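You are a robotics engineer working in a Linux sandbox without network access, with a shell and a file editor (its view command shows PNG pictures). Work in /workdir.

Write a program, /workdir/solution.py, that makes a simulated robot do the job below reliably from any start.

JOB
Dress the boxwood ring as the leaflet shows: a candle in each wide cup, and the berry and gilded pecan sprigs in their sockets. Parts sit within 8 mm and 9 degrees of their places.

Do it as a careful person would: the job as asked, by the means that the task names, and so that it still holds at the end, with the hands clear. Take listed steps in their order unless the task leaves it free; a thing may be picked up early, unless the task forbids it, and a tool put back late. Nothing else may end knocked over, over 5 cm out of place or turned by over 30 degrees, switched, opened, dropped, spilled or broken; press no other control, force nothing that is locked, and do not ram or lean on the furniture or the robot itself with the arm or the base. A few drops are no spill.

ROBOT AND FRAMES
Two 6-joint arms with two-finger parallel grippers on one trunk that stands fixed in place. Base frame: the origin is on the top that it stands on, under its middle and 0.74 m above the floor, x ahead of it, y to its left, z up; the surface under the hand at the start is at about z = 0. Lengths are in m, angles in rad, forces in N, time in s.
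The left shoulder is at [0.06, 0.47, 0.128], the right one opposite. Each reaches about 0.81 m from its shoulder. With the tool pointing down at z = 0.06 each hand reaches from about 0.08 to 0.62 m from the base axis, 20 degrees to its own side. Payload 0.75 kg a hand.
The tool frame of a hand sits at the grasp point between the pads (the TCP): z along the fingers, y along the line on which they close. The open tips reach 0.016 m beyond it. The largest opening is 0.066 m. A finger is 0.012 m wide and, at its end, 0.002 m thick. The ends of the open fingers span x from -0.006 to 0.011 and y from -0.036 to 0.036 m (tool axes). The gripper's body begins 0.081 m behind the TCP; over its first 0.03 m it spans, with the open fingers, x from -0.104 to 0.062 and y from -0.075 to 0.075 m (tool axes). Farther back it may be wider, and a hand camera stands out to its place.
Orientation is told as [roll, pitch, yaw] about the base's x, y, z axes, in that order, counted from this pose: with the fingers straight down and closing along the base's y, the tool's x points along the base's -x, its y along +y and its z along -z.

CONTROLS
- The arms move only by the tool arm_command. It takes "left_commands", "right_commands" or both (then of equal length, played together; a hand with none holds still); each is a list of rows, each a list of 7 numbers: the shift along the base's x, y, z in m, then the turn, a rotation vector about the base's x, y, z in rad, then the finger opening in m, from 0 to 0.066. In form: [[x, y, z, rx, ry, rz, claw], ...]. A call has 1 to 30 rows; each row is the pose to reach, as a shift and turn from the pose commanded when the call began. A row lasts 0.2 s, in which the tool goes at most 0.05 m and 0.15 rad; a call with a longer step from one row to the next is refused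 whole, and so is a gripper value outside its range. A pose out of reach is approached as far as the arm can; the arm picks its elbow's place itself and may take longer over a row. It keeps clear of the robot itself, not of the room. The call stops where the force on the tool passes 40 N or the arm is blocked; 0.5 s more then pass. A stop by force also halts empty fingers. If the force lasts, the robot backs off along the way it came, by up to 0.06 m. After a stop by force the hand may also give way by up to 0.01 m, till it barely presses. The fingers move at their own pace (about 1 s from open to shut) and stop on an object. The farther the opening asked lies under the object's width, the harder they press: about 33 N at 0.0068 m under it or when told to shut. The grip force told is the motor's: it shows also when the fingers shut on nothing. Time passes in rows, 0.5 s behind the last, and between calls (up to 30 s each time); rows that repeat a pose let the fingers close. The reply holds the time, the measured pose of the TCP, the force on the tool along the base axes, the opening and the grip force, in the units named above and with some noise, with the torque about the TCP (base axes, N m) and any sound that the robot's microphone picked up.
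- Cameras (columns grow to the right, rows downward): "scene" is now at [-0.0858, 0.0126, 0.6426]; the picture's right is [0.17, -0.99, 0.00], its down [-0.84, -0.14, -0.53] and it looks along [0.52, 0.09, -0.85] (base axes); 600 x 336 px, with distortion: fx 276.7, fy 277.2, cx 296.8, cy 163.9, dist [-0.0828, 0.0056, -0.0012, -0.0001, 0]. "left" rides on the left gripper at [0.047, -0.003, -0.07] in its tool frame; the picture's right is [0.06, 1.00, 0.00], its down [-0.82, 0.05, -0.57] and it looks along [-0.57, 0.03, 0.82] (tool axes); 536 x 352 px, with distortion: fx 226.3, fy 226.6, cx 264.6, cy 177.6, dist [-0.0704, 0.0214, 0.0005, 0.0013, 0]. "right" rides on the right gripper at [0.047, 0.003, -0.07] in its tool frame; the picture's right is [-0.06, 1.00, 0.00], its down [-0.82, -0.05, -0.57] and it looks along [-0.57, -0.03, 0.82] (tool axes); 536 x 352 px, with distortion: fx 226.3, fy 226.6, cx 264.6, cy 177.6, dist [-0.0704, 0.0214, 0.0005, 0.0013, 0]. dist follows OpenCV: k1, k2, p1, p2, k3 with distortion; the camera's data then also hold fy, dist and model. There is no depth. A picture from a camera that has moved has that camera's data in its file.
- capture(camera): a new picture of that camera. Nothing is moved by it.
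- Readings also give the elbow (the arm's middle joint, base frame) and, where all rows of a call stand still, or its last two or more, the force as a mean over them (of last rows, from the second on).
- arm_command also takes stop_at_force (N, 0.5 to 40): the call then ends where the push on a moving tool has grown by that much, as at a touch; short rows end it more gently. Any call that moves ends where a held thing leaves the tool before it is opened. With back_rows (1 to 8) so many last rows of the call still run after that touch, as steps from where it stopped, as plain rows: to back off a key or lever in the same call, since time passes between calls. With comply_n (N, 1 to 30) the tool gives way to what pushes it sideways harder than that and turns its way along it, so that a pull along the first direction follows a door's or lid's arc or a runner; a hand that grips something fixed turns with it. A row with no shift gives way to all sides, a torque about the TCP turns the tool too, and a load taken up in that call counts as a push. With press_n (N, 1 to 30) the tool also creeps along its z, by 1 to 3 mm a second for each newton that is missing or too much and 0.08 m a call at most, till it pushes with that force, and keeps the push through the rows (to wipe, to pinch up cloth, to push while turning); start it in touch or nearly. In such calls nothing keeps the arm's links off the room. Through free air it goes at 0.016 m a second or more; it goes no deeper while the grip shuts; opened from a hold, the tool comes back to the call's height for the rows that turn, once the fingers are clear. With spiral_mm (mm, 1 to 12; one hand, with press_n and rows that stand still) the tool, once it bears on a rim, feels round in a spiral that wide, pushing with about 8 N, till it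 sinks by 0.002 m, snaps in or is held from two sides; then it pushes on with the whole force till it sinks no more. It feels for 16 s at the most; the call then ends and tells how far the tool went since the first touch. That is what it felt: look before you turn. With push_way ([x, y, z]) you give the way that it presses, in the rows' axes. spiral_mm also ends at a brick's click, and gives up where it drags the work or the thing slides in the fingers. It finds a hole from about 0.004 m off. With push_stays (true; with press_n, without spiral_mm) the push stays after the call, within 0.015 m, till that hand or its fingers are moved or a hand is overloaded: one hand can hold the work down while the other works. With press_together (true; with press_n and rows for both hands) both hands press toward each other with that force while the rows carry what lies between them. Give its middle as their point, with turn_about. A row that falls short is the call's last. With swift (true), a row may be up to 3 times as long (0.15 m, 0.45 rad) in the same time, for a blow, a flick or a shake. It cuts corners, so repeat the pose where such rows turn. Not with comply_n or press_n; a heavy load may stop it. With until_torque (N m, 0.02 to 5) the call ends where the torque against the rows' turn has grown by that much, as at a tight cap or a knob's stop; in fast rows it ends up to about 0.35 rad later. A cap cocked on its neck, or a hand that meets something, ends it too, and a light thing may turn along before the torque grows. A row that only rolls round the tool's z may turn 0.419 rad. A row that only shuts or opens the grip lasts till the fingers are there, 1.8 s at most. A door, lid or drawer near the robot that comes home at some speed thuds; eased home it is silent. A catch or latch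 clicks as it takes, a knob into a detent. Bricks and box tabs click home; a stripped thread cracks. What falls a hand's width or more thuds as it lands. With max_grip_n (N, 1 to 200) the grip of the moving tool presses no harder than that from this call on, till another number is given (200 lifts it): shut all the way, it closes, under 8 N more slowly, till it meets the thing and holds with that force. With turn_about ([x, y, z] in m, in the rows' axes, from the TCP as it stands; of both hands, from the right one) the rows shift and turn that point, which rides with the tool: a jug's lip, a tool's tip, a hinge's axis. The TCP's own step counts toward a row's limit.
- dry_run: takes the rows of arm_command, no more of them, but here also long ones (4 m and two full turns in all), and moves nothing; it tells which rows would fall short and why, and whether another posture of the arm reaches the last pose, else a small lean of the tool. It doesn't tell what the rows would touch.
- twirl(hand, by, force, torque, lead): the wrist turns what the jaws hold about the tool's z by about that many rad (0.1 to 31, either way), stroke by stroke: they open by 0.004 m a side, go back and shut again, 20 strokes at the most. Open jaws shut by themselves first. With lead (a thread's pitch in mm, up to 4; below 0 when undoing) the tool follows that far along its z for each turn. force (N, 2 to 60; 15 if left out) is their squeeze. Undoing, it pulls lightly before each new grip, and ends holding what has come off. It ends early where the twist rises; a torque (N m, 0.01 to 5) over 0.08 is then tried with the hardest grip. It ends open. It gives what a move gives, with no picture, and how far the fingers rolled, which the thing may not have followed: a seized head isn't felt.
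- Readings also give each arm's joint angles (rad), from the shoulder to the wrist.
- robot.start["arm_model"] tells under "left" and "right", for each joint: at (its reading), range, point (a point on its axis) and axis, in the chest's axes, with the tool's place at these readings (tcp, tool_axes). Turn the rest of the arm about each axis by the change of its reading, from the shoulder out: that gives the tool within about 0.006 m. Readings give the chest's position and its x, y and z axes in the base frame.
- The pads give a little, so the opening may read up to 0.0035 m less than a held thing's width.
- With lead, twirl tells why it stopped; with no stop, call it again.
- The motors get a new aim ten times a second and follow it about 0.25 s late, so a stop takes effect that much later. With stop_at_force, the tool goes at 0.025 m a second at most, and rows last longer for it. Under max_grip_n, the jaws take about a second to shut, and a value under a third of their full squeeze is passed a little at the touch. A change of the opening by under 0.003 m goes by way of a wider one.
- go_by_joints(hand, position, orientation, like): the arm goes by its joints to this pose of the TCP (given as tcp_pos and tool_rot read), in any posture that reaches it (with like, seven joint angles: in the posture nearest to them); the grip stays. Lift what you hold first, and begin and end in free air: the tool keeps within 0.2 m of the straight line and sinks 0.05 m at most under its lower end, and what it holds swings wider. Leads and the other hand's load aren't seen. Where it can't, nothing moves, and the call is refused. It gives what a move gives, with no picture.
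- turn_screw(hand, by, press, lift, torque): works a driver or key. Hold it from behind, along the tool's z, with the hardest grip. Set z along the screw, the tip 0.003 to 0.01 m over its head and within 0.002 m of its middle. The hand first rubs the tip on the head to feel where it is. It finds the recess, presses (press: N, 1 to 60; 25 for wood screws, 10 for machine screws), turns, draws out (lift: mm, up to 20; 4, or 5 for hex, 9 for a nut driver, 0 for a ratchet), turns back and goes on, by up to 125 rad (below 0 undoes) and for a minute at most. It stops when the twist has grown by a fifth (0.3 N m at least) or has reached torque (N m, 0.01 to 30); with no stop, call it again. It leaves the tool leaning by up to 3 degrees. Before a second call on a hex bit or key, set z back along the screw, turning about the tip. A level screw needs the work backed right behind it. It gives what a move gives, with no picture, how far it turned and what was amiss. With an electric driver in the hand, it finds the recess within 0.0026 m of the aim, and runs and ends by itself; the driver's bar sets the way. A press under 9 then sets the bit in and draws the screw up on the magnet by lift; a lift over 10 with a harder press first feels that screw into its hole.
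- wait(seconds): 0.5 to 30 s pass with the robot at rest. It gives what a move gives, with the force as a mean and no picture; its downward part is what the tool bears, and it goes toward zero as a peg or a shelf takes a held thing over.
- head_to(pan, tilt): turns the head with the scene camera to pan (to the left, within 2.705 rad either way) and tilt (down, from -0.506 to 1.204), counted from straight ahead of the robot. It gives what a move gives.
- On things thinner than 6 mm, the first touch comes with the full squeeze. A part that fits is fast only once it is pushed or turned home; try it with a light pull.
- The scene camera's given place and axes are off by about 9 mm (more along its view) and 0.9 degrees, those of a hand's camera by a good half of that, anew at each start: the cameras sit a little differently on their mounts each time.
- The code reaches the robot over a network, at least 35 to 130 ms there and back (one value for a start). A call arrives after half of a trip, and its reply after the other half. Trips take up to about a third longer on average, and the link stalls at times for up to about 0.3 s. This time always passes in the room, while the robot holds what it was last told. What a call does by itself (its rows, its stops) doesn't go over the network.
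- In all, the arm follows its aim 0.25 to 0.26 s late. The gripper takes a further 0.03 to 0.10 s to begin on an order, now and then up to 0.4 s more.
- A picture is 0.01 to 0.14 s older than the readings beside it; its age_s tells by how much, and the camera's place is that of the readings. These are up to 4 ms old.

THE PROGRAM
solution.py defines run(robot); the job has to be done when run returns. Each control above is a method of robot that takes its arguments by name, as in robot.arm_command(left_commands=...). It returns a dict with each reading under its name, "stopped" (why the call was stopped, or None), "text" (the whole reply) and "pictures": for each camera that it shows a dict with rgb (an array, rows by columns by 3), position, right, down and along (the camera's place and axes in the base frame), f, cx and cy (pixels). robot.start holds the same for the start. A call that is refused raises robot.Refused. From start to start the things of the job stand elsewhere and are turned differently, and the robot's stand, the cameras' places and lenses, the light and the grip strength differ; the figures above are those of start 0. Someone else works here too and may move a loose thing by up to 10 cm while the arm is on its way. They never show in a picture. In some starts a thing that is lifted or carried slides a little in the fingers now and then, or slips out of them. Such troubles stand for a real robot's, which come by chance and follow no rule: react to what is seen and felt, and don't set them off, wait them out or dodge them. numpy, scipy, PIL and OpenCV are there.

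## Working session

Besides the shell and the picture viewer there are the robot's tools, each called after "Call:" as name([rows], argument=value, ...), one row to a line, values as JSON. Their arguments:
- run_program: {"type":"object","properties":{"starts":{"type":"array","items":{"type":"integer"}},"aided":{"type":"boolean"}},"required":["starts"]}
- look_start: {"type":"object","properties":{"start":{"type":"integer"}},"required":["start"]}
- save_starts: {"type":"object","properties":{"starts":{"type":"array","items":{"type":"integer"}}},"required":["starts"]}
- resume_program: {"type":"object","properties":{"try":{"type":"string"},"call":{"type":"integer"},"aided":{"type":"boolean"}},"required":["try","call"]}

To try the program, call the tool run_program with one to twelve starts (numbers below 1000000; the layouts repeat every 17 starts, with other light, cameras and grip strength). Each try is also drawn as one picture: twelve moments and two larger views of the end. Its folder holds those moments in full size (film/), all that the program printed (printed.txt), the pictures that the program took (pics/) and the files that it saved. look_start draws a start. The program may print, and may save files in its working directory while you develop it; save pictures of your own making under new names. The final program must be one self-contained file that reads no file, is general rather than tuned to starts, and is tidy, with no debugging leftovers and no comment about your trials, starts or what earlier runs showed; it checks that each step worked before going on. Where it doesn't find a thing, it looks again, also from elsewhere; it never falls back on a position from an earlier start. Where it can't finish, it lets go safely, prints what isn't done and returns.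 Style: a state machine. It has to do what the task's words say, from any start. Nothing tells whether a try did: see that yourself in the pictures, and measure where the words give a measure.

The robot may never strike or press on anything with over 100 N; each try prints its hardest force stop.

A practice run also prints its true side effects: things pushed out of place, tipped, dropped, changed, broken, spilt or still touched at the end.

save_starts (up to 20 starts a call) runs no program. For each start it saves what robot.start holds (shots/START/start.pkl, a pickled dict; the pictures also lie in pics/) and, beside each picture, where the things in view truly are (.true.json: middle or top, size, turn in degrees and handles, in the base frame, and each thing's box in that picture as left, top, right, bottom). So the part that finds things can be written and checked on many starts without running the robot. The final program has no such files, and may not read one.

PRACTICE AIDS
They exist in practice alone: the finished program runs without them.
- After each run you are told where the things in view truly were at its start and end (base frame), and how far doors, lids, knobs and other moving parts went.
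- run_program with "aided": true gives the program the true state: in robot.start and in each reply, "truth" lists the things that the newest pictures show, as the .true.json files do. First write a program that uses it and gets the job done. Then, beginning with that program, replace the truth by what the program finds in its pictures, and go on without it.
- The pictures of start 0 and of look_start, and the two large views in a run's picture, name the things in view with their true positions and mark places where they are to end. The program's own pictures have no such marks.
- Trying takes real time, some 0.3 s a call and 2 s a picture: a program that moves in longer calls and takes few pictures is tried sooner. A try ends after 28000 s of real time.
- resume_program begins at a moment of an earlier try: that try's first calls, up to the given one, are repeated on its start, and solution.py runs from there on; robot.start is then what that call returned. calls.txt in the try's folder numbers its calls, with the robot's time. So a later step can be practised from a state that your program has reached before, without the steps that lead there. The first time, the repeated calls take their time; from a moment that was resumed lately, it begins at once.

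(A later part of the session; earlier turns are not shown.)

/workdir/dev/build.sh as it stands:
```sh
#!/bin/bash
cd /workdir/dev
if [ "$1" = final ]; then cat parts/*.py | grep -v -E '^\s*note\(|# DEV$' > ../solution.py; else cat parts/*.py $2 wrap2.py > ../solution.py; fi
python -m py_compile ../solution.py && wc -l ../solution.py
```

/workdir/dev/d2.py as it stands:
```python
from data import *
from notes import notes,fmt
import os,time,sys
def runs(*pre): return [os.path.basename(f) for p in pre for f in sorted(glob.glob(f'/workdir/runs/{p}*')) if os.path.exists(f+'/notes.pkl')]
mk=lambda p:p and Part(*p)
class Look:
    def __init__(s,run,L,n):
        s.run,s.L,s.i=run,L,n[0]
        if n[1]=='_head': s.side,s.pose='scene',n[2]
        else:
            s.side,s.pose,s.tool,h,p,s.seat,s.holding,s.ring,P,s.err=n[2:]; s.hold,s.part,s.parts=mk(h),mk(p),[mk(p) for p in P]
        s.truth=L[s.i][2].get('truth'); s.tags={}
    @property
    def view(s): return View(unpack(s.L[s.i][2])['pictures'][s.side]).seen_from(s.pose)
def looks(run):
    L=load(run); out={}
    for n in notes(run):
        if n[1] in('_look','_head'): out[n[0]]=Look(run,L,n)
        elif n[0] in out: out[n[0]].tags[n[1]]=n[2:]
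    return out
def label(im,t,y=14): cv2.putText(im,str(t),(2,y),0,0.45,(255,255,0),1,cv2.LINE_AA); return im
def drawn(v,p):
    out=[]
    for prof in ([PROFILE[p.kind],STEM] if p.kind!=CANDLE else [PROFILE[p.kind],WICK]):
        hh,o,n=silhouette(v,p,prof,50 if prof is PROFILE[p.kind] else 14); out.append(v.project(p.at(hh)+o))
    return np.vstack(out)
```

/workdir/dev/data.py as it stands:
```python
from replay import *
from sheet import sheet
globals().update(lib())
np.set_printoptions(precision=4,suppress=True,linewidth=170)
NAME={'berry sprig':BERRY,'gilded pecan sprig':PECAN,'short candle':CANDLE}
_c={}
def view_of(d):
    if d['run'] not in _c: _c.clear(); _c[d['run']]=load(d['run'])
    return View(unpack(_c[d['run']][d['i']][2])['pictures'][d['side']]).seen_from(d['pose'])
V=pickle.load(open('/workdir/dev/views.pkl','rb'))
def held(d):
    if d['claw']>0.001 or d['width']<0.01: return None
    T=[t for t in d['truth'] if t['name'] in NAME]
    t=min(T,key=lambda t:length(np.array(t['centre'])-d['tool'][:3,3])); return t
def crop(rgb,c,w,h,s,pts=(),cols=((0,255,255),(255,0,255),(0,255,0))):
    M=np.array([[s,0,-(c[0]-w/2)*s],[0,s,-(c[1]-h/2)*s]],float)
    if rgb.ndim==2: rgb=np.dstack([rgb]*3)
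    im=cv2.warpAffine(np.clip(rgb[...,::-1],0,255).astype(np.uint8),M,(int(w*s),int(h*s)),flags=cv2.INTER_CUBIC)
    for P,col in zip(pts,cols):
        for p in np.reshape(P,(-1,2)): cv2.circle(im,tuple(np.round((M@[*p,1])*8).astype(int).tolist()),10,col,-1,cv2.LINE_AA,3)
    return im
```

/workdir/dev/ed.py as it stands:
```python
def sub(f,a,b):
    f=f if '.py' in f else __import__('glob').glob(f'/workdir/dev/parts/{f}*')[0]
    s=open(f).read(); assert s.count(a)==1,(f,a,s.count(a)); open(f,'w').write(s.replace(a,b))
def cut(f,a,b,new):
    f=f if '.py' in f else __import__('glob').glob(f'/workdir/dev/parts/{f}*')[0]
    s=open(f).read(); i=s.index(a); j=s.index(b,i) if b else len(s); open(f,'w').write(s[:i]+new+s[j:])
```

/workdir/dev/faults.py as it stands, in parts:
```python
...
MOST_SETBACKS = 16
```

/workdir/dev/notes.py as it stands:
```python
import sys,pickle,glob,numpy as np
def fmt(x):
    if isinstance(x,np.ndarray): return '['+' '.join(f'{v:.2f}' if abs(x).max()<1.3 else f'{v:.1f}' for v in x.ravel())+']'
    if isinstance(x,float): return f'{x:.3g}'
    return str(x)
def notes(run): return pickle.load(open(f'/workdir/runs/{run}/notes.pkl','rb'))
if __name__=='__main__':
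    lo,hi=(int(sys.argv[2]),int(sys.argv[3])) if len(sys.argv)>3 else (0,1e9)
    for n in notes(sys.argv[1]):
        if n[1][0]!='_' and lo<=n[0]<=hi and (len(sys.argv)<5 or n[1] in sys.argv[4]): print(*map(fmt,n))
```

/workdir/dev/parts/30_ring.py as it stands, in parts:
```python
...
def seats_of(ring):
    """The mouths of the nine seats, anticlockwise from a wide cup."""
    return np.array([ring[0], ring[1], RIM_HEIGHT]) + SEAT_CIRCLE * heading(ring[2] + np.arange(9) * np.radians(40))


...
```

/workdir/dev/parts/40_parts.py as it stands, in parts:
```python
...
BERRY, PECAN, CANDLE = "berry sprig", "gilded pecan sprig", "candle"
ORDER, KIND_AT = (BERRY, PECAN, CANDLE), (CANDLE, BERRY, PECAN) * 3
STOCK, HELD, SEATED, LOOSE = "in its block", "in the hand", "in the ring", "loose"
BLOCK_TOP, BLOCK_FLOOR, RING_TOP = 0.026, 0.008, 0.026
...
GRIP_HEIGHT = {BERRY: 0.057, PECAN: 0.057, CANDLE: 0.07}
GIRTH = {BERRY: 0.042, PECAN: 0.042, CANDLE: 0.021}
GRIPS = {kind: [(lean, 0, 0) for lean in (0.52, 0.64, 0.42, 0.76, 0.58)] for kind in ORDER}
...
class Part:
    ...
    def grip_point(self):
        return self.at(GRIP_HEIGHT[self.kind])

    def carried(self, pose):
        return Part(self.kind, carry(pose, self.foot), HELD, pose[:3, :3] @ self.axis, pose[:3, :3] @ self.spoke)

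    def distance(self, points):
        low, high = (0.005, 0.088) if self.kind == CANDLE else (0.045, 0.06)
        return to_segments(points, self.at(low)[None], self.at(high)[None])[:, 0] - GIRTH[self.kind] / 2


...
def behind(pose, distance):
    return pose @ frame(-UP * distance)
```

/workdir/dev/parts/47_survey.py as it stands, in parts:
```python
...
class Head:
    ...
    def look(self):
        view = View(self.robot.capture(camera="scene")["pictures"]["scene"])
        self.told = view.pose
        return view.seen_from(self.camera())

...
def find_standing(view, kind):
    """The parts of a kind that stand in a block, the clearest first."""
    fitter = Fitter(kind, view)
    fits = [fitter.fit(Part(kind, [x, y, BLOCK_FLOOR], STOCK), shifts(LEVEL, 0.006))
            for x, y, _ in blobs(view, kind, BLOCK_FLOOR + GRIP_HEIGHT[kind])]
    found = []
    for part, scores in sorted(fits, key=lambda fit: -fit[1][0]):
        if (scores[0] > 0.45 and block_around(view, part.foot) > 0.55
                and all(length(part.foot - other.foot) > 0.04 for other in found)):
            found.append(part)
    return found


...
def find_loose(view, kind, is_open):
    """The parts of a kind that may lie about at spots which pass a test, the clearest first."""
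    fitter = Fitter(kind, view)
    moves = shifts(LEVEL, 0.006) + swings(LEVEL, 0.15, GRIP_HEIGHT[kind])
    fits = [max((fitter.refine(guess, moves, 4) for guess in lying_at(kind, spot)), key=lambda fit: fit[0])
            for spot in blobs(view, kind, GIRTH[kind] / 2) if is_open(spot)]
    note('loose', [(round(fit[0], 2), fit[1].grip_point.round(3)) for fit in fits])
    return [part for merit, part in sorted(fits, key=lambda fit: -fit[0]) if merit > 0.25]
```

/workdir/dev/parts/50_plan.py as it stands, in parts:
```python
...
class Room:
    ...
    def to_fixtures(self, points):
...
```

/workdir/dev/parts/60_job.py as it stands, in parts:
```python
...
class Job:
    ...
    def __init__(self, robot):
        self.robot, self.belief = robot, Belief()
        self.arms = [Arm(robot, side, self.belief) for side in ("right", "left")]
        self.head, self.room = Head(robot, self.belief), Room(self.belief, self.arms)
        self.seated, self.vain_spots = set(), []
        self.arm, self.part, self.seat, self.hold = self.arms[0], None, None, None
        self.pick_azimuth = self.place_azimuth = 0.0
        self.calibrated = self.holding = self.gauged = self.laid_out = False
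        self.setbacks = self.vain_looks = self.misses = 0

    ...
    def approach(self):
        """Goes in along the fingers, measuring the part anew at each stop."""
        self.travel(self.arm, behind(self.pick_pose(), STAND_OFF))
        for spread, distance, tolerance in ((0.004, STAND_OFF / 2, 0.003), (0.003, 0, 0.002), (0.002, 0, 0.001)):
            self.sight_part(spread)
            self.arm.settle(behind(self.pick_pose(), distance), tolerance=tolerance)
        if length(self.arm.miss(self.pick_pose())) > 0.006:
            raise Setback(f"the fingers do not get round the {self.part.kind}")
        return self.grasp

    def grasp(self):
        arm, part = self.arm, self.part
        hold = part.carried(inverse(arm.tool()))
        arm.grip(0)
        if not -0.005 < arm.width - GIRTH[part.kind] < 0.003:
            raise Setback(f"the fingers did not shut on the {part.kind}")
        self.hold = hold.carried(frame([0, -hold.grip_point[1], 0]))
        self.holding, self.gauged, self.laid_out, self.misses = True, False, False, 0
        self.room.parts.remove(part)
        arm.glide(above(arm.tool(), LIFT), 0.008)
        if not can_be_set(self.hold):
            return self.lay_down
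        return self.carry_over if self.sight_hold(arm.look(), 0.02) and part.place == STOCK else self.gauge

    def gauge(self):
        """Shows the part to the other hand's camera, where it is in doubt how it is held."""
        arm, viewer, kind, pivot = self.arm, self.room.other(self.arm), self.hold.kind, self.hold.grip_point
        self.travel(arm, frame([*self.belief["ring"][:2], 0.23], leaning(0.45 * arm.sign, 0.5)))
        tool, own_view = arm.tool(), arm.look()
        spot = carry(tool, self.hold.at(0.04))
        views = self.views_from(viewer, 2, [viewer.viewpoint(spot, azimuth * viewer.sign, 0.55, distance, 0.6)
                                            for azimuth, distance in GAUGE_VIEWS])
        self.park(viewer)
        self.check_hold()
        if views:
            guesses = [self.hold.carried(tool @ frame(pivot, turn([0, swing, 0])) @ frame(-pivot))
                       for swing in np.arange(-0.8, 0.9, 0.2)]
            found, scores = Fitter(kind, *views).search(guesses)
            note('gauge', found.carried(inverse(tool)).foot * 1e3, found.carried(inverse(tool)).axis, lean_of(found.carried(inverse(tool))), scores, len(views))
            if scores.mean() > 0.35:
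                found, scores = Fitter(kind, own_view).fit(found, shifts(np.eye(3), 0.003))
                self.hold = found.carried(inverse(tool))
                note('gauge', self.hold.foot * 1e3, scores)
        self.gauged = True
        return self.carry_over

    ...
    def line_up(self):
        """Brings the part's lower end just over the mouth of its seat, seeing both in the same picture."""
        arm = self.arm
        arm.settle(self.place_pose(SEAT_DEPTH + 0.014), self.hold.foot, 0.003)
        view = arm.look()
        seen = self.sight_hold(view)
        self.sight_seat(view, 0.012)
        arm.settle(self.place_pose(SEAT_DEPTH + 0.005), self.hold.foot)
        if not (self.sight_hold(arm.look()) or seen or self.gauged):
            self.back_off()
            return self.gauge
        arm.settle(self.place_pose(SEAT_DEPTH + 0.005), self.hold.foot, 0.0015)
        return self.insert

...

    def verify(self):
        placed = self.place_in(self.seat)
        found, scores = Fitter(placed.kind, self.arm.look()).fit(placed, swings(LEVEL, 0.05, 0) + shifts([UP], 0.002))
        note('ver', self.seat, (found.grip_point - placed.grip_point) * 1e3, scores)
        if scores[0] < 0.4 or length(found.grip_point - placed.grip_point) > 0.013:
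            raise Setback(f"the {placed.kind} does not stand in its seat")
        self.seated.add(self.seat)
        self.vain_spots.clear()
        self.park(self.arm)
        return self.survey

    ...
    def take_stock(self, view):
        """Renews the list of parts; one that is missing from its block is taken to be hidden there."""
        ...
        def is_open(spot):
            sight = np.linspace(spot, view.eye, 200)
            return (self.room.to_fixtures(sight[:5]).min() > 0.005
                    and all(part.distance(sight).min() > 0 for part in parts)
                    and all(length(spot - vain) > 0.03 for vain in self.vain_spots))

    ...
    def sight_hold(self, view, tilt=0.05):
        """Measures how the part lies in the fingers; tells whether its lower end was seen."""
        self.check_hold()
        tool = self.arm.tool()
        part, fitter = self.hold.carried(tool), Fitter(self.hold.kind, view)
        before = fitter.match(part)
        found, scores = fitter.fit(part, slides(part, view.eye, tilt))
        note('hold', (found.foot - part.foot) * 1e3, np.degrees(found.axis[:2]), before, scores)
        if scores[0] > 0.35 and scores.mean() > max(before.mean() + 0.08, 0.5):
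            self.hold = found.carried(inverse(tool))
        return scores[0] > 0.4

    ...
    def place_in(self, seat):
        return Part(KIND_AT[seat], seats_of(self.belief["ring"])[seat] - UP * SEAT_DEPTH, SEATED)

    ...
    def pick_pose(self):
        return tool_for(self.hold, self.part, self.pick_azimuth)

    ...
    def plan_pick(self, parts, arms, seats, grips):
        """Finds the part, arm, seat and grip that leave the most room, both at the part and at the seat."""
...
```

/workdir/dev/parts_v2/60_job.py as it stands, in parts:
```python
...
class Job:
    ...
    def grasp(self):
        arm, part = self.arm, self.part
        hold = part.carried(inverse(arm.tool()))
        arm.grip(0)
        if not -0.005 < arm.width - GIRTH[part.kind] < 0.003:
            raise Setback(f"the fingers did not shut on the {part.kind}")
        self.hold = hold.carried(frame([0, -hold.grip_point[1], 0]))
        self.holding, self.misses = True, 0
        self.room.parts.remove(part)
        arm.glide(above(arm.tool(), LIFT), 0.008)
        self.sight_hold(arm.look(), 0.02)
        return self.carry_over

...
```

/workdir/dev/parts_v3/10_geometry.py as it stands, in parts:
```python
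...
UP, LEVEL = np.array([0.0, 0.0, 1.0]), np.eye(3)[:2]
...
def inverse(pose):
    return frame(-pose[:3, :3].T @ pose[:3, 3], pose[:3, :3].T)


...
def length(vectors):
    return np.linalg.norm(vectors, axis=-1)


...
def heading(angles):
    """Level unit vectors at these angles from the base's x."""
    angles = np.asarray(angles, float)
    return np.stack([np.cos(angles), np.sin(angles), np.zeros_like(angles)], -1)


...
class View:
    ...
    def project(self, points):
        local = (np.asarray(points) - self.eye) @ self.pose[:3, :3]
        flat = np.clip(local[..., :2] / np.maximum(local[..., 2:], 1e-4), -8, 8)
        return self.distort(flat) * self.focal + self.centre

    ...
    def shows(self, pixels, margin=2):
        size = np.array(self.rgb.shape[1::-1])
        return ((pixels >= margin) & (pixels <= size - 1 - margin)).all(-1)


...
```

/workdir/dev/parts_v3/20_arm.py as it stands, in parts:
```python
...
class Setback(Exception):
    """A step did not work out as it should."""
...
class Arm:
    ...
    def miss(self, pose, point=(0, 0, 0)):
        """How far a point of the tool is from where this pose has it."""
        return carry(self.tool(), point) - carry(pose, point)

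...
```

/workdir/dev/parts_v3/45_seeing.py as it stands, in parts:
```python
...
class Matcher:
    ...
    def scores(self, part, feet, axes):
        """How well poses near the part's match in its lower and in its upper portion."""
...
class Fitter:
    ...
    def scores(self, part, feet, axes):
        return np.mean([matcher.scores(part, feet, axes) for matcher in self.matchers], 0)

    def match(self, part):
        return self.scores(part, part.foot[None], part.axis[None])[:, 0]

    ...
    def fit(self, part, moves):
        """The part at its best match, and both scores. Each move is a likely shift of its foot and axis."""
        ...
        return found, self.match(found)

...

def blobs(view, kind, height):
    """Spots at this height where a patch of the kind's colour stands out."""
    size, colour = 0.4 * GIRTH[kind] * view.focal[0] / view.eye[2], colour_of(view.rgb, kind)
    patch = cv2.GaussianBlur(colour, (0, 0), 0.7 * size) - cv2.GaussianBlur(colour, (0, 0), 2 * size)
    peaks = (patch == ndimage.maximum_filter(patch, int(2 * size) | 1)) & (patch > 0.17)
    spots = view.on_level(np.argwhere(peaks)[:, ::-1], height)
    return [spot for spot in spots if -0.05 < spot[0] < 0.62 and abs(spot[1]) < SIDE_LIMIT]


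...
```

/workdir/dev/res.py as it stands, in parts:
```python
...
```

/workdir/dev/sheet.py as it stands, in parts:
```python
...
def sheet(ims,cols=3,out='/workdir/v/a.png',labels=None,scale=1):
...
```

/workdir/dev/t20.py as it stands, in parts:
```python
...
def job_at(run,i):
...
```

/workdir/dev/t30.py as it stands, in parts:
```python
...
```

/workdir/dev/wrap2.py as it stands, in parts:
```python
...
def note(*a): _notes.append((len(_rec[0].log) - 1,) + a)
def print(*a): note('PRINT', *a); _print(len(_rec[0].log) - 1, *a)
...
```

```bash
cd /workdir/dev; for s in 0 1 2 3; do echo == $s; python notes.py 024_start$s 0 $([ $s = 2 ] && echo 999 || echo 200) "truehold,gauge,myhold,lay,loose,locate,FAULT turn,FAULT drop,ver" | cut -c1-170 | sed 's/np.float64//g;s/array//g'; done; python t30.py 024; python res.py 024 | cut -c1-60
```

```text
== 0
58 FAULT turn -0.475 -0.00186
58 truehold [4.7 -0.3 59.6] 0.0432
61 hold [-1.8 -5.2 2.0] [23.8 13.3] [-0.00 0.71] [0.26 0.75]
69 gauge [4.2 2.1 59.5] [-0.01 -0.06 -1.00] 0.00848 [0.59 0.47] 2
69 gauge [4.4 5.0 60.8] [0.16 0.73]
69 myhold [4.4 5.0 60.8] 0.00848
71 hold [6.3 -3.2 -2.4] [-4.7 2.1] [-0.01 0.74] [0.32 0.76]
74 hold [-2.8 -3.7 -0.2] [4.1 2.1] [0.04 0.74] [0.31 0.79]
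81 hold [-1.9 -4.0 -0.0] [3.0 4.0] [0.03 0.74] [0.32 0.84]
85 hold [2.8 0.5 -1.2] [-1.00 -0.15] [0.10 0.72] [0.18 0.82]
90 hold [5.1 -4.3 -1.8] [-2.8 5.6] [0.04 0.72] [0.31 0.82]
94 hold [4.1 -6.2 3.8] [-1.3 3.0] [0.01 0.72] [0.35 0.70]
97 hold [-0.23 -0.01 -0.07] [-0.01 0.15] [0.33 0.71] [0.32 0.73]
116 hold [-2.6 -8.3 -1.1] [0.8 8.4] [0.10 0.71] [0.31 0.77]
119 hold [-2.9 -8.0 -2.6] [1.8 8.5] [-0.01 0.71] [0.38 0.73]
126 ver 4 [1.6 5.3 0.5] [0.88 0.88]
145 hold [2.5 -0.9 0.0] [-1.6 1.6] [-0.15 0.80] [0.66 0.81]
145 myhold [31.5 -2.4 55.4] 0.535
148 FAULT drop [0.26 -0.26 0.13]
156 loose [((0.6), ([ 0.163, -0.404,  0.021]))]
163 locate [140.3 -448.1 18.7] [0.29 0.96 0.00] [0.48 0.72]
184 loose [((0.58), ([ 0.162, -0.404,  0.021]))]
191 locate [140.3 -448.5 18.4] [0.27 0.96 0.03] [0.52 0.73]
== 1
56 hold [-0.15 1.25 -1.15] [0.42 -0.34] [0.27 0.79] [0.60 0.81]
56 myhold [30.7 1.3 55.3] 0.515
59 FAULT drop [0.33 0.02 0.16]
66 loose [((0.51), ([ 0.435, -0.087,  0.021]))]
72 locate [418.2 -143.9 16.5] [0.20 0.98 0.01] [0.61 0.55]
88 lay [0.46 -0.44 0.03] [0.41 -0.22 -0.89]
100 loose []
110 FAULT turn -0.266 0.00434
110 truehold [18.5 -1.1 64.0] 0.254
113 hold [1.9 3.7 -2.9] [7.4 10.6] [-0.17 0.56] [0.19 0.65]
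121 gauge [16.3 -0.6 66.0] [-0.23 -0.03 -0.97] 0.233 [0.49 0.55] 2
121 gauge [16.8 -0.4 69.1] [0.32 0.71]
121 myhold [16.8 -0.4 69.1] 0.233
123 hold [-0.04 -0.78 0.57] [-0.91 1.17] [0.55 0.71] [0.63 0.80]
126 hold [0.20 0.42 -0.21] [-0.29 -0.09] [0.25 0.81] [0.33 0.80]
128 hold [0.10 0.26 0.12] [-0.18 -0.25] [0.32 0.81] [0.34 0.81]
134 ver 4 [-3.1 2.7 -1.2] [0.86 0.86]
138 loose []
151 hold [0.1 -0.2 -2.2] [0.03 0.43] [0.33 0.75] [0.62 0.85]
151 myhold [31.8 -0.0 55.9] 0.527
153 hold [-0.14 -0.32 0.13] [0.20 0.39] [0.42 0.81] [0.43 0.81]
156 hold [0.35 0.50 -0.47] [-0.26 -0.47] [0.42 0.81] [0.43 0.81]
163 hold [0.42 0.67 -0.52] [-0.36 -0.51] [0.36 0.81] [0.37 0.82]
170 ver 1 [-3.0 -0.3 -1.9] [0.88 0.88]
174 loose []
180 loose []
186 loose []
192 loose []
198 loose []
== 2
56 hold [-1.0 -1.4 -0.7] [0.29 0.59] [0.26 0.69] [0.55 0.82]
56 myhold [33.3 -0.1 54.0] 0.533
58 hold [-0.10 -0.05 -0.32] [0.17 -0.15] [0.58 0.81] [0.63 0.83]
61 hold [-0.04 0.09 -0.45] [0.06 -0.37] [0.52 0.81] [0.56 0.83]
65 hold [0.06 0.18 -0.15] [-0.42 -0.72] [0.52 0.81] [0.53 0.84]
71 ver 1 [-0.30 -0.07 -0.77] [0.86 0.86]
90 hold [0.06 0.42 -1.02] [0.42 -0.70] [0.50 0.77] [0.57 0.83]
90 myhold [31.2 0.3 54.3] 0.519
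93 FAULT drop [0.22 -0.10 0.13]
101 loose [((0.49), ([ 0.24 , -0.115,  0.022]))]
107 locate [215.2 -67.1 13.4] [0.55 -0.83 0.09] [0.57 0.75]
116 lay [0.46 -0.40 0.03] [0.21 0.16 -0.97]
126 loose [((0.68), ([ 0.456, -0.407,  0.021]))]
132 locate [508.4 -368.4 14.5] [-0.79 -0.61 0.07] [0.64 0.78]
142 hold [-1.1 -0.8 2.8] [-44.7 -35.7] [0.63 0.60] [0.77 0.77]
150 gauge [46.8 2.3 40.1] [-0.80 0.02 -0.60] 0.928 [0.64 0.58] 2
150 gauge [49.1 -0.3 37.0] [0.78 0.71]
150 myhold [49.1 -0.3 37.0] 0.928
152 hold [-0.04 0.39 -0.08] [1.6 7.4] [0.54 0.77] [0.58 0.79]
155 hold [-0.06 0.08 0.17] [0.04 0.35] [0.32 0.77] [0.33 0.80]
159 hold [-0.07 0.11 0.22] [-0.14 0.44] [0.38 0.76] [0.41 0.79]
165 ver 4 [1.8 -0.3 -0.6] [0.86 0.86]
185 FAULT turn -0.322 0.000525
185 truehold [15.1 -0.3 61.6] 0.199
188 hold [-2.7 -0.8 1.4] [18.5 -3.0] [-0.16 0.78] [0.16 0.80]
196 gauge [11.5 2.8 64.4] [-0.23 -0.02 -0.97] 0.227 [0.61 0.62] 2
196 gauge [11.5 -0.0 66.5] [0.40 0.75]
196 myhold [11.5 -0.0 66.5] 0.227
198 hold [-0.32 -0.46 -0.19] [-0.29 -0.56] [0.55 0.77] [0.70 0.80]
201 hold [0.24 0.33 0.33] [-0.73 -0.42] [0.36 0.79] [0.46 0.81]
204 hold [-0.04 -0.09 0.60] [-0.58 -0.07] [0.39 0.79] [0.41 0.81]
210 ver 7 [-1.4 -1.5 -3.2] [0.85 0.85]
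228 hold [0.78 0.70 -0.07] [-0.80 -0.83] [0.37 0.91] [0.55 0.92]
228 myhold [31.1 0.0 55.1] 0.508
230 hold [-0.45 -0.14 0.42] [0.41 0.17] [0.71 0.97] [0.72 0.99]
233 hold [-0.07 0.05 0.25] [0.07 -0.20] [0.52 0.97] [0.53 0.98]
237 hold [0.27 0.18 0.37] [-0.45 -0.31] [0.40 0.97] [0.46 0.96]
243 ver 2 [1.13 -0.29 0.85] [0.98 0.98]
262 hold [0.87 0.85 0.04] [-0.89 -0.06] [0.33 0.88] [0.57 0.94]
262 myhold [29.9 -0.1 54.6] 0.502
265 FAULT drop [0.33 -0.17 0.14]
273 loose [((0.39), ([0.411, 0.024, 0.022])), ((0.49), ([ 0.355, -0.255,  0.02 ])), ((0.39), ([0.287, 0.112, 0.022])), (np.fl
279 locate [310.5 -46.6 65.6] [-0.82 0.16 -0.55] [0.17 0.35]
285 loose [((0.39), ([0.41 , 0.022, 0.021])), ((0.48), ([ 0.366, -0.259,  0.017])), ((0.42), ([0.286, 0.112, 0.021]))]
291 locate [314.7 -217.8 16.9] [0.81 -0.59 0.04] [0.53 0.90]
302 hold [0.15 0.49 -0.27] [46.3 -33.6] [0.56 0.92] [0.75 0.94]
310 gauge [46.3 2.6 45.2] [-0.80 -0.01 -0.59] 0.935 [0.64 0.59] 2
310 gauge [47.7 0.8 42.5] [0.84 0.90]
310 myhold [47.7 0.8 42.5] 0.935
312 hold [-0.12 -0.66 0.56] [1.7 6.3] [0.66 0.85] [0.67 0.93]
314 hold [0.21 0.42 -0.48] [1.6 6.8] [0.55 0.85] [0.59 0.90]
317 hold [-0.19 -0.99 0.44] [0.24 -0.50] [0.73 0.83] [0.80 0.91]
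324 hold [-0.11 -0.74 0.48] [-0.08 -0.48] [0.68 0.83] [0.71 0.91]
330 ver 5 [-0.3 -2.6 -0.7] [0.96 0.96]
349 FAULT turn -0.241 0.00438
349 truehold [19.9 0.4 64.2] 0.278
352 hold [1.4 4.6 -4.2] [0.8 11.3] [-0.15 0.49] [0.29 0.80]
360 gauge [18.1 1.7 68.5] [-0.20 -0.04 -0.98] 0.204 [0.62 0.67] 2
360 gauge [11.9 2.3 67.9] [0.11 0.82]
360 myhold [11.9 2.3 67.9] 0.204
362 hold [-0.00 1.08 -0.14] [-2.3 -2.6] [0.03 0.79] [0.11 0.91]
365 hold [-1.8 2.7 0.9] [-0.7 -4.4] [0.04 0.80] [0.19 0.88]
371 hold [-1.6 3.7 -0.6] [-0.4 -3.8] [0.04 0.77] [0.28 0.83]
375 hold [0.03 -0.01 1.18] [-1.6 -1.5] [0.07 0.78] [0.14 0.89]
378 hold [-2.3 2.7 0.6] [-0.5 -4.6] [0.08 0.78] [0.24 0.87]
384 ver 8 [-3.5 -3.9 -2.0] [0.90 0.90]
401 FAULT turn 0.258 0.00378
401 truehold [54.6 -1.4 57.4] 0.772
404 hold [-0.4 2.6 -3.5] [-9.9 9.7] [0.22 0.19] [0.49 0.51]
404 myhold [37.8 0.0 65.7] 0.52
406 hold [-1.7 -1.3 -0.6] [-0.2 3.0] [0.11 0.13] [0.38 0.40]
409 hold [-4.0 1.7 -0.5] [2.3 0.1] [0.10 0.12] [0.27 0.30]
411 hold [-9.1 7.2 -4.3] [5.1 -3.1] [0.06 0.08] [0.47 0.53]
415 hold [-3.8 0.9 -3.9] [1.8 1.3] [0.10 0.13] [0.35 0.37]
417 hold [8.0 -0.9 1.9] [-7.2 0.3] [0.08 0.09] [0.29 0.30]
426 gauge [57.2 -1.8 53.3] [-0.75 0.00 -0.66] 0.85 [0.57 0.58] 2
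426 gauge [61.2 -0.2 55.6] [0.70 0.77]
426 myhold [61.2 -0.2 55.6] 0.85
428 hold [-0.29 0.12 0.37] [3.3 -2.4] [0.66 0.70] [0.68 0.71]
431 hold [2.0 -1.3 0.2] [-0.83 0.41] [0.61 0.65] [0.63 0.67]
433 hold [2.1 -1.3 -0.0] [-1.4 0.8] [0.59 0.64] [0.62 0.67]
437 hold [0.11 0.19 -0.12] [0.13 -0.13] [0.62 0.65] [0.63 0.67]
439 hold [1.4 -0.9 -0.1] [-0.84 0.90] [0.60 0.64] [0.63 0.67]
445 ver 0 [0.0 -1.1 -1.5] [0.61 0.63]
462 hold [1.23 0.18 0.58] [-0.84 -0.04] [0.50 0.49] [0.65 0.69]
462 myhold [37.2 1.2 64.6] 0.52
464 hold [-2.4 -0.1 -0.5] [0.52 0.86] [0.42 0.43] [0.69 0.77]
467 hold [-0.29 0.18 0.45] [0.24 -0.42] [0.73 0.76] [0.73 0.78]
474 hold [-0.26 0.17 0.34] [0.24 -0.57] [0.74 0.77] [0.76 0.80]
481 ver 6 [1.5 -1.3 -2.1] [0.73 0.76]
501 hold [-0.4 2.8 0.2] [0.5 -1.6] [0.42 0.45] [0.61 0.72]
501 myhold [39.9 -0.4 64.2] 0.542
504 FAULT drop [0.28 0.31 0.14]
523 hold [0.40 -1.25 -0.34] [0.54 0.43] [0.10 0.10] [0.36 0.37]
531 gauge [27.0 -3.5 46.8] [-0.52 -0.02 -0.86] 0.543 [0.58 0.63] 2
531 gauge [30.4 0.2 50.1] [0.56 0.56]
531 myhold [30.4 0.2 50.1] 0.543
533 hold [-1.6 1.6 2.5] [1.9 -0.7] [0.45 0.47] [0.66 0.77]
536 hold [0.25 -0.32 -0.69] [0.26 0.09] [0.65 0.76] [0.69 0.77]
538 hold [-0.13 0.29 0.10] [0.26 -0.17] [0.69 0.80] [0.70 0.81]
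544 ver 3 [-0.33 -0.24 -0.93] [0.62 0.71]
== 3
60 hold [1.3 1.0 -2.0] [0.10 -0.34] [0.09 0.81] [0.59 0.79]
60 myhold [31.7 -1.2 56.8] 0.514
63 FAULT drop [0.16 -0.19 0.18]
70 loose [((0.58), ([ 0.069, -0.027,  0.021]))]
76 locate [21.3 -50.1 16.1] [0.90 0.43 0.06] [0.39 0.77]
83 loose []
100 FAULT turn 0.252 0.000753
100 truehold [43.4 0.4 46.3] 0.771
103 hold [-4.7 0.1 -2.7] [-12.8 1.4] [0.00 0.64] [0.33 0.57]
111 gauge [45.5 -0.9 43.6] [-0.71 0.02 -0.70] 0.792 [0.47 0.49] 2
111 gauge [45.2 0.3 43.3] [0.71 0.71]
111 myhold [45.2 0.3 43.3] 0.792
113 hold [0.39 0.36 -0.08] [0.58 -0.16] [0.48 0.76] [0.53 0.76]
116 hold [0.27 0.57 0.02] [0.23 -0.58] [0.49 0.75] [0.56 0.78]
119 hold [0.50 1.18 -0.60] [0.9 -1.5] [0.37 0.75] [0.48 0.79]
123 hold [-1.0 -2.5 -0.1] [1.7 1.5] [0.30 0.71] [0.56 0.80]
130 hold [0.19 0.13 -0.10] [-0.08 0.03] [0.48 0.78] [0.49 0.78]
136 ver 1 [2.0 4.2 -0.3] [0.90 0.90]
140 loose [((0.59), ([ 0.069, -0.027,  0.021]))]
146 locate [21.2 -50.4 15.1] [0.89 0.44 0.07] [0.42 0.75]
153 loose []
172 hold [-0.1 -2.2 -2.0] [0.88 1.03] [0.08 0.71] [0.58 0.80]
172 myhold [30.8 -1.8 57.0] 0.518
174 hold [-0.12 -0.58 -0.13] [-0.16 0.57] [0.50 0.82] [0.56 0.84]
176 hold [0.51 -0.09 -0.47] [-0.81 0.54] [0.32 0.82] [0.39 0.83]
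179 hold [-0.03 -0.70 0.17] [-0.46 0.36] [0.56 0.81] [0.61 0.83]
186 hold [0.10 -0.02 0.05] [-0.49 -0.05] [0.55 0.82] [0.55 0.84]
192 ver 4 [0.21 -1.09 0.59] [0.92 0.92]
196 loose [((0.59), ([ 0.069, -0.027,  0.021]))]
024_start0 163 b [161.0 -412.0 19.0] 87 -16.0 [0.042, 0.042, 0.076] fit [151.2 -411.7 18.8] 90 [0.48 0.72]
024_start1 72 b [423.0 -104.0 19.0] 87 -178.0 [0.042, 0.042, 0.076] fit [425.8 -106.6 16.8] 90 [0.61 0.55]
024_start2 107 b [229.0 -100.0 19.0] 87 -146.0 [0.042, 0.042, 0.076] fit [236.1 -98.6 16.8] 85 [0.57 0.75]
024_start2 132 b [468.0 -396.0 19.0] 87 128.0 [0.042, 0.042, 0.076] fit [478.5 -391.7 17.1] 86 [0.64 0.78]
024_start2 279 g [329.0 108.0 64.0] 2 -131.0 [0.042, 0.042, 0.076] fit [279.3 -40.5 44.7] 123 [0.17 0.35]
024_start2 291 g [337.0 -243.0 19.0] 87 50.0 [0.042, 0.042, 0.076] fit [345.4 -240.1 18.3] 88 [0.53 0.90]
024_start3 76 b [52.0 -36.0 19.0] 87 127.0 [0.042, 0.042, 0.076] fit [55.6 -33.9 18.6] 86 [0.39 0.77]
024_start0 567 [312.2   6. ] ins 21 [(148, 'carry_over: drop
024_start1 257 [294.8   6. ] ins 6 [(59, 'carry_over: droppe
024_start2 549 [7.2 9. ] ins 30 [(93, 'carry_over: dropped f
024_start3 280 [312.9   5. ] ins 7 [(63, 'carry_over: droppe
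```

```bash
cd /workdir/dev; cat > t31.py <<'E'
from d2 import *
K=looks('024_start2')
for i,l in K.items():
    if l.truth and i>=378:
        t=[t for t in l.truth if NAME.get(t['name'])==PECAN and length(np.array(t['centre'][:2])-[0.362,-0.04])<0.02]
        if t and (i<392 or l.side=='scene'): print(i,t[0]['centre'],t[0]['tilt'],end='; ')
l=[l for l in K.values() if l.side=='scene'][-1]; T=l.truth; t=[t for t in T if t['name']=='boxwood ring'][0]; S=seats_of([*t['centre'][:2],np.radians(t['yaw']+90)])
print()
for k,m in zip(KIND_AT,S):
    g=m+UP*(0.027 if k==CANDLE else 0.018); x=min([x for x in T if NAME.get(x['name'])==k],key=lambda x:length(x['centre']-g)); print(k[0],fmt((x['centre']-g)*1e3),x['tilt'])
K1=looks('024_start1'); v=K1[174].view
print(blobs(v,BERRY,0.021))
sheet([crop(v.rgb,(300,168),600,336,1.5),crop(l.view.rgb,(300,168),600,336,1.5)],2)
E
python t31.py
```

```text
378 [0.363, -0.039, 0.091] 7; 384 [0.362, -0.04, 0.064] 8; 388 [0.362, -0.04, 0.064] 8; 391 [0.362, -0.04, 0.064] 8; 449 [0.362, -0.04, 0.064] 9; 485 [0.362, -0.04, 0.064] 9; 512 [0.362, -0.04, 0.064] 9; 548 [0.362, -0.04, 0.064] 9; 
c [0.32 0.41 0.00] 0
b [0.37 1.25 0.00] 0
g [1.00 -0.10 0.00] 2
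c [-0.08 -0.04 0.00] 0
b [1.04 1.08 0.00] 2
g [0.1 -3.0 0.0] 6
c [0.75 -0.37 0.00] 0
b [-0.4 -1.3 0.0] 4
g [-4.1 -5.9 0.0] 9
[array([0.3829, 0.0885, 0.021 ]), array([0.2173, 0.0641, 0.021 ])]
```

View /workdir/v/a.png

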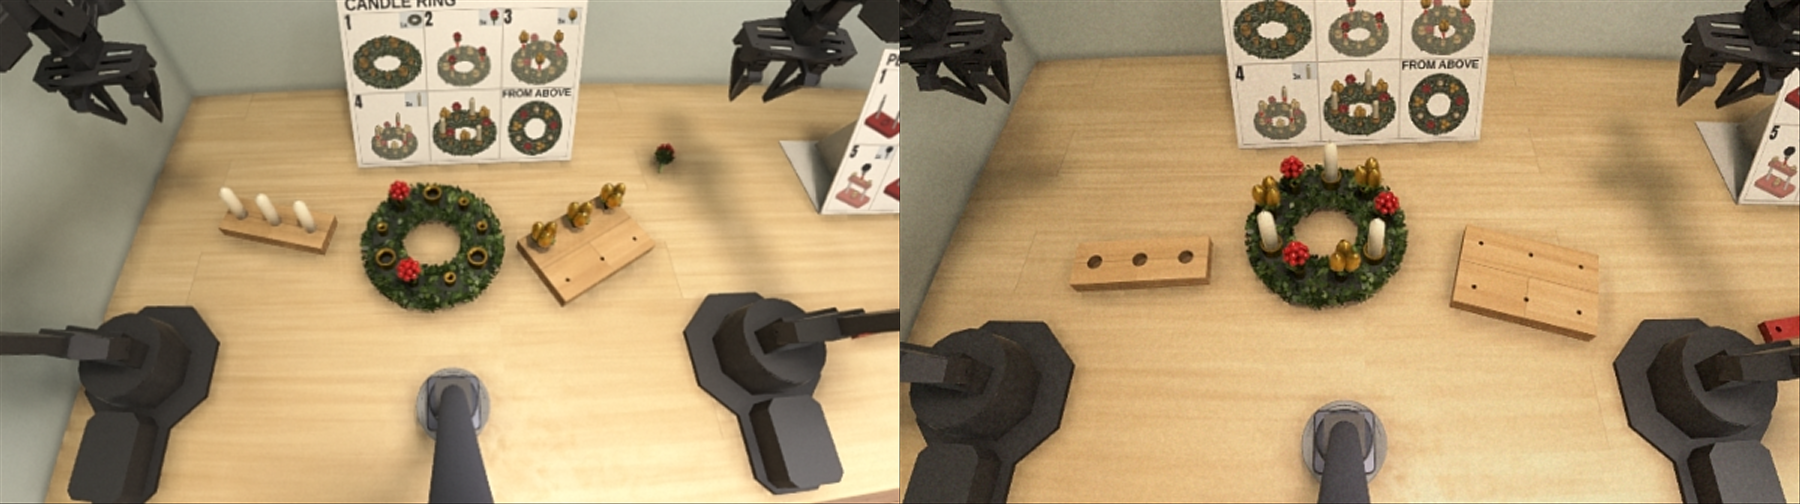

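```bash
cd /workdir/dev; python notes.py 024_start2 360 384 "ins,mouth"; python notes.py 024_start0 70 126 "ins,mouth" | tail -12; cat > t33.py <<'E'
from d2 import *
out=[]
for r in runs('017','018','024'):
    K=looks(r)
    for i,l in K.items():
        if 'ver' in l.tags and l.truth:
            T=l.truth; t=[t for t in T if t['name']=='boxwood ring']
            if not t: continue
            t=t[0]; S=seats_of([*t['centre'][:2],np.radians(t['yaw']+90)]); s=l.tags['ver'][0]; k=KIND_AT[s]; g=S[s]+UP*(0.027 if k==CANDLE else 0.018)
            x=min([x for x in T if NAME.get(x['name'])==k],key=lambda x:length(x['centre']-g))
            out.append((k==CANDLE,*(x['centre']-g)[:2]*1e3,x['tilt'],*l.tags['ver'][1][:3]))
o=np.array(out,float)
for c in (0,1):
    a=o[o[:,0]==c]; print(len(a),'true',np.sort(length(a[:,1:3]))[-6:],np.sort(a[:,3])[-8:],'ver',np.sort(length(a[:,4:6]))[-8:],'err',np.percentile(length(a[:,4:6]-1.55*a[:,1:3]),[50,90,99]),'z',np.percentile(a[:,6],[0,50,100]))
E
python t33.py
```

```text
362 mouth [-2.6 -0.5 0.0] 0.855114
365 mouth [-1.5 -0.8 0.0] 0.42330083
372 ins 0.011 [3.0 3.0 7.0] [2.9 4.4 10.2] (0, 0)
375 mouth [-1.5 -1.5 0.0] 0.3765754
379 ins 0.011 [-0.07 -0.56 0.71] [-0.2 1.1 2.5] (0, 0)
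380 ins 0.005 [-0.8 -1.4 -0.6] [-0.3 -0.4 2.8] (0, 0)
381 ins -0.001 [-1.5 -2.1 -1.1] [-0.2 -0.6 4.8] (0, 0)
106 ins -0.001 [0.3 0.8 5.2] [-0.5 2.6 10.8] (0.08, 0)
107 ins 0.012 [0.39 0.79 0.51] [1.3 10.9 0.2] (0, 0)
108 ins 0.005 [0.98 1.02 0.31] [1.4 2.2 4.5] (0, 0.08)
109 ins -0.001 [0.9 1.3 5.1] [0.2 2.2 11.2] (0, 0.08)
110 ins 0.012 [0.5 0.8 2.2] [-0.5 0.8 -3.5] (0, 0)
111 ins 0.005 [0.25 0.65 -0.95] [-1.5 -1.9 3.5] (0, -0.08)
112 ins -0.001 [0.4 1.7 4.9] [1.0 3.9 11.5] (0, -0.08)
113 ins 0.012 [0.7 1.7 3.1] [0.8 0.4 -2.9] (0, 0)
116 mouth [-0.10 -0.10 0.00] 0.79639333
121 ins 0.011 [1.6 -0.3 -1.1] [0.4 0.3 2.5] (0, 0)
122 ins 0.005 [1.5 0.5 0.9] [1.4 5.3 0.9] (0, 0)
123 ins -0.001 [1.5 0.6 1.1] [1.0 1.4 5.6] (0, 0)
83 true [3.0606 3.1682 3.4021 3.4241 7.1837 9.5717] [5. 5. 5. 5. 6. 6. 6. 8.] ver [3.5121 4.0906 4.1689 4.7043 4.7062 5.2365 5.5753 5.5802] err [1.445  2.8742 6.5753] z [-3.2238 -0.0487  3.8076]
37 true [1.1593 1.1655 1.2084 1.2765 1.4284 1.6108] [0. 0. 0. 0. 0. 0. 0. 0.] ver [3.2389 3.2431 3.3025 3.3401 3.4062 3.7031 3.8302 4.3474] err [2.3267 3.7542 4.5814] z [-4.4872 -2.5648 -0.0348]
```

```bash
cd /workdir/dev; cat > t31.py <<'E'
from d2 import *
ims=[]
for r,seat,lo in (('024_start2',8,384),('024_start0',4,126)):
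    K=looks(r); C=[]
    for i,l in K.items():
        if i>=lo and l.side!='scene':
            m=seats_of(l.ring)[seat]; v=l.view; p=v.project(m)
            if v.shows(p,20): C.append((length(m-v.eye),i,v,p,m))
    for d,i,v,p,m in sorted(C,key=lambda c:c[0])[:12:2] : ims.append(label(crop(v.rgb,p,int(22/d),int(22/d),300/int(22/d)+1e-6,[v.project(m+heading(np.linspace(0,6.28,10))*0.0087)]),i))
    while len(ims)%6: ims.append(ims[0]*0)
sheet(ims,6)
E
python t31.py
```

```text
(no output)
```

View /workdir/v/a.png

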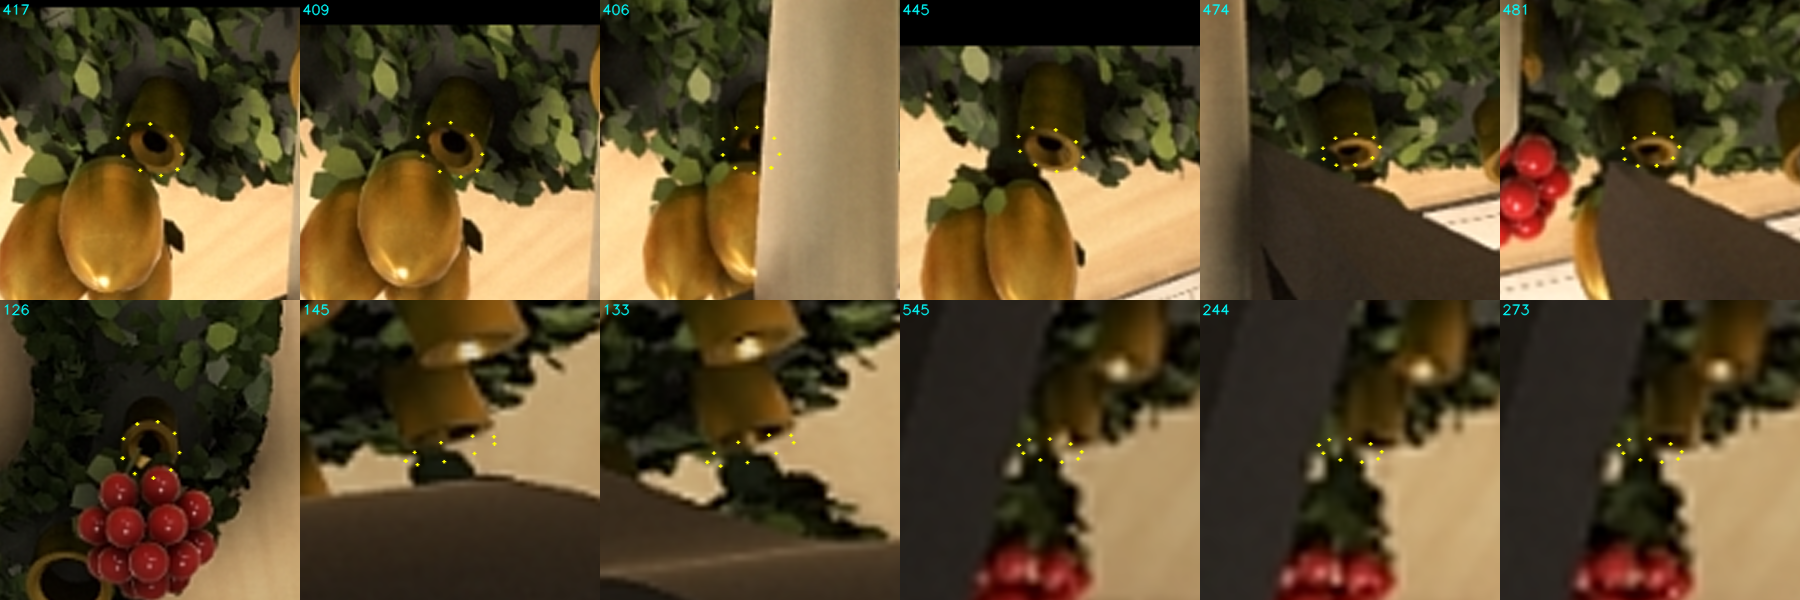

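```bash
cd /workdir/dev; cat > t34.py <<'E'
from d2 import *
out=[]
for r in runs('017','018','019','020','021','022'):
    K=looks(r)
    for i,l in K.items():
        if 'hold' in l.tags and l.side!='scene' and len(l.tags['hold'])==4:
            d,t,b,s=l.tags['hold']; p=l.hold.carried(l.tool)
            hid=p.distance(np.linspace(l.pose[:3,3],p.foot,40)).min()
            out.append((ORDER.index(p.kind),length(d),length(t-np.degrees(p.axis[:2])),*s,hid*1e3))
            if out[-1][1]>5 or out[-1][2]>5.5: print(r,i,fmt(np.array(out[-1])))
o=np.array(out)
for k in range(3):
    a=o[o[:,0]==k]; print(len(a)); print(np.percentile(a[:,1:],[0,2,50,98,100],axis=0).T.round(2))
E
python t34.py
```

```text
018_start1026 394 [2.0 6.4 3.9 0.4 0.5 -7.8]
018_start1026 396 [2.0 5.1 2.1 0.4 0.5 -7.8]
018_start1026 420 [2.0 5.7 2.1 0.4 0.5 -7.8]
019_start2046 197 [1.0 9.1 8.4 0.2 0.7 6.9]
019_start2046 200 [1.0 5.6 5.8 0.2 0.7 6.9]
019_start2084 211 [1.0 7.5 4.8 0.5 0.7 7.0]
202
[[0.05 0.14 0.85 3.47 4.37]
 [0.   0.01 0.58 2.42 3.46]
 [0.33 0.38 0.58 0.79 0.83]
 [0.72 0.75 0.82 0.85 0.86]
 [2.51 4.29 6.51 9.63 9.89]]
211
[[0.01 0.08 0.7  4.1  9.12]
 [0.   0.05 0.51 3.31 8.39]
 [0.13 0.27 0.57 0.75 0.84]
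 [0.65 0.76 0.93 1.01 1.04]
 [3.52 4.09 6.34 9.28 9.56]]
210
[[ 0.05  0.1   0.64  3.75  6.4 ]
 [ 0.    0.03  0.48  2.3   3.87]
 [ 0.34  0.4   0.69  0.83  0.84]
 [ 0.4   0.45  0.77  0.92  0.95]
 [-7.84 -7.84 -7.65 -7.41 -7.24]]
```

```bash
cd /workdir/dev; cat > e8.py <<'E'
from ed import *
sub('60','''        before = fitter.match(part)
''','''        if part.kind != CANDLE and part.distance(np.linspace(view.eye, part.foot, 40)).min() < -0.002:
            return False
        before = fitter.match(part)
''')
sub('60','''            self.hold = found.carried(inverse(tool))
        return scores[0] > 0.4
''','''            self.hold = found.carried(inverse(tool))
            self.slid |= length(found.foot - part.foot) > 0.006 or length(found.axis - part.axis) > 0.1
        return scores[0] > 0.4 and not self.slid
''')
sub('60','''"""Measures how the part lies in the fingers; tells whether its lower end was seen."""''','''"""Measures how the part lies in the fingers; tells whether its lower end was seen and has not slid far."""''')
sub('60','self.calibrated = self.holding = self.gauged = self.laid_out = False','self.calibrated = self.holding = self.gauged = self.slid = self.sighted = self.laid_out = False')
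sub('60','self.holding, self.gauged, self.laid_out, self.misses = True, False, False, 0','self.holding, self.misses = True, 0\n        self.gauged = self.slid = self.laid_out = False')
sub('60','        self.gauged = True\n','        self.gauged, self.slid = True, False\n')
sub('60','''        if not (self.sight_hold(arm.look()) or seen or self.gauged):
''','''        self.sighted = (self.sight_hold(arm.look()) or seen) and not self.slid
        if not (self.sighted or self.gauged):
''')
sub('60','''    def verify(self):
        placed = self.place_in(self.seat)
''','''    def verify(self):
        """Checks that the part stands. A sprig that may lean on the outside of its socket is set once more."""
        placed = self.room.parts[-1]
''')
sub('60','''        self.seated.add(self.seat)
''','''        if placed.kind != CANDLE and (self.misses > 1 or not self.sighted) and self.setbacks < MOST_SETBACKS:
            self.setbacks += 1
            note('PRINT', 'retake')
            self.plan_pick([placed], [self.arm], [self.seat], GRIPS[placed.kind])
            return self.inspect
        self.seated.add(self.seat)
''')
sub('60','and part.place == STOCK else self.gauge','and part.place != LOOSE else self.gauge')
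sub('60','''        if length(self.arm.miss(self.pick_pose())) > 0.006:
            raise Setback(f"the fingers do not get round the {self.part.kind}")
''','''            if length(self.arm.miss(behind(self.pick_pose(), distance))) > 0.004 + 2 * tolerance:
                raise Setback(f"the fingers do not get round the {self.part.kind}")
''')
sub('60','''            return (self.room.to_fixtures(sight[:5]).min() > 0.005
''','''            return (self.room.to_fixtures(sight[:5]).min() > 0.005
                    and length(sight[:, None] - seats_of(self.belief["ring"])).min() > 0.016
''')
sub('45','def blobs(view, kind, height):\n    """Spots at this height where a patch of the kind\'s colour stands out."""','def blobs(view, kind, height, least):\n    """Spots at this height where a patch of the kind\'s colour stands out."""')
sub('45','(patch > 0.17)','(patch > least)')
sub('47','blobs(view, kind, BLOCK_FLOOR + GRIP_HEIGHT[kind])','blobs(view, kind, BLOCK_FLOOR + GRIP_HEIGHT[kind], 0.17)')
sub('47','blobs(view, kind, GIRTH[kind] / 2)','blobs(view, kind, GIRTH[kind] / 2, 0.03 if kind == BERRY else 0.1)')
sub('47','[(round(fit[0], 2), fit[1].grip_point.round(3)) for fit in fits]','*[x for fit in sorted(fits, key=lambda fit: -fit[0])[:4] for x in (float(fit[0]), fit[1].grip_point[:2])], len(fits)')
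E
python e8.py && ./build.sh dev faults.py; cat > t35.py <<'E'
from t20 import *
import builtins
for r,I in (('024_start1',(100,138,174,180,186,192,198)),('024_start2',(101,126,273,285)),('023_start0',(109,153,304)),('023_start1',(113,)),('024_start3',(70,))):
    K=looks(r)
    for i in I:
        if i not in K: continue
        j,L=job_at(r,i); j.calibrated=True; j.holding=False
        j.seated={n[2] for n in notes(r) if n[1]=='ver' and n[0]<i and n[4][0]>0.4}
        j.room.parts=[p for p in j.room.parts if p.place==STOCK]
        j.take_stock.__func__.__globals__['note']=lambda *a: a[0]=='loose' and print(r,i,*map(fmt,a))
        t0=time.time(); j.take_stock(K[i].view); print('   ',round(time.time()-t0,1))
E
python t35.py | paste - -
```

```text
1667 ../solution.py
024_start1 100 loose 0	    4.7
024_start1 138 loose 0.175 [0.48 -0.45] 1	    6.1
024_start1 174 loose 0.165 [0.50 -0.46] 1	    5.7
024_start1 180 loose 0.208 [0.51 -0.47] 1	    5.9
024_start1 186 loose 0	    4.6
024_start1 192 loose 0.231 [0.48 -0.46] 1	    6.3
024_start1 198 loose 0.183 [0.50 -0.46] 1	    6.1
024_start2 101 loose 0.491 [0.24 -0.11] 1	    5.3
024_start2 126 loose 0.676 [0.46 -0.41] 1	    5.5
024_start2 273 loose 0.488 [0.36 -0.25] 1	    5.6
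024_start2 285 loose 0.476 [0.37 -0.26] 1	    4.7
023_start0 109 loose 0.659 [0.18 -0.25] 1	    6.4
023_start0 153 loose 0.635 [0.02 0.17] 1	    6.0
023_start0 304 loose 0.555 [0.42 -0.08] 1	    6.2
023_start1 113 loose 0.522 [0.26 0.01] 1	    6.4
024_start3 70 loose 0.578 [0.07 -0.03] 1	    6.0
```

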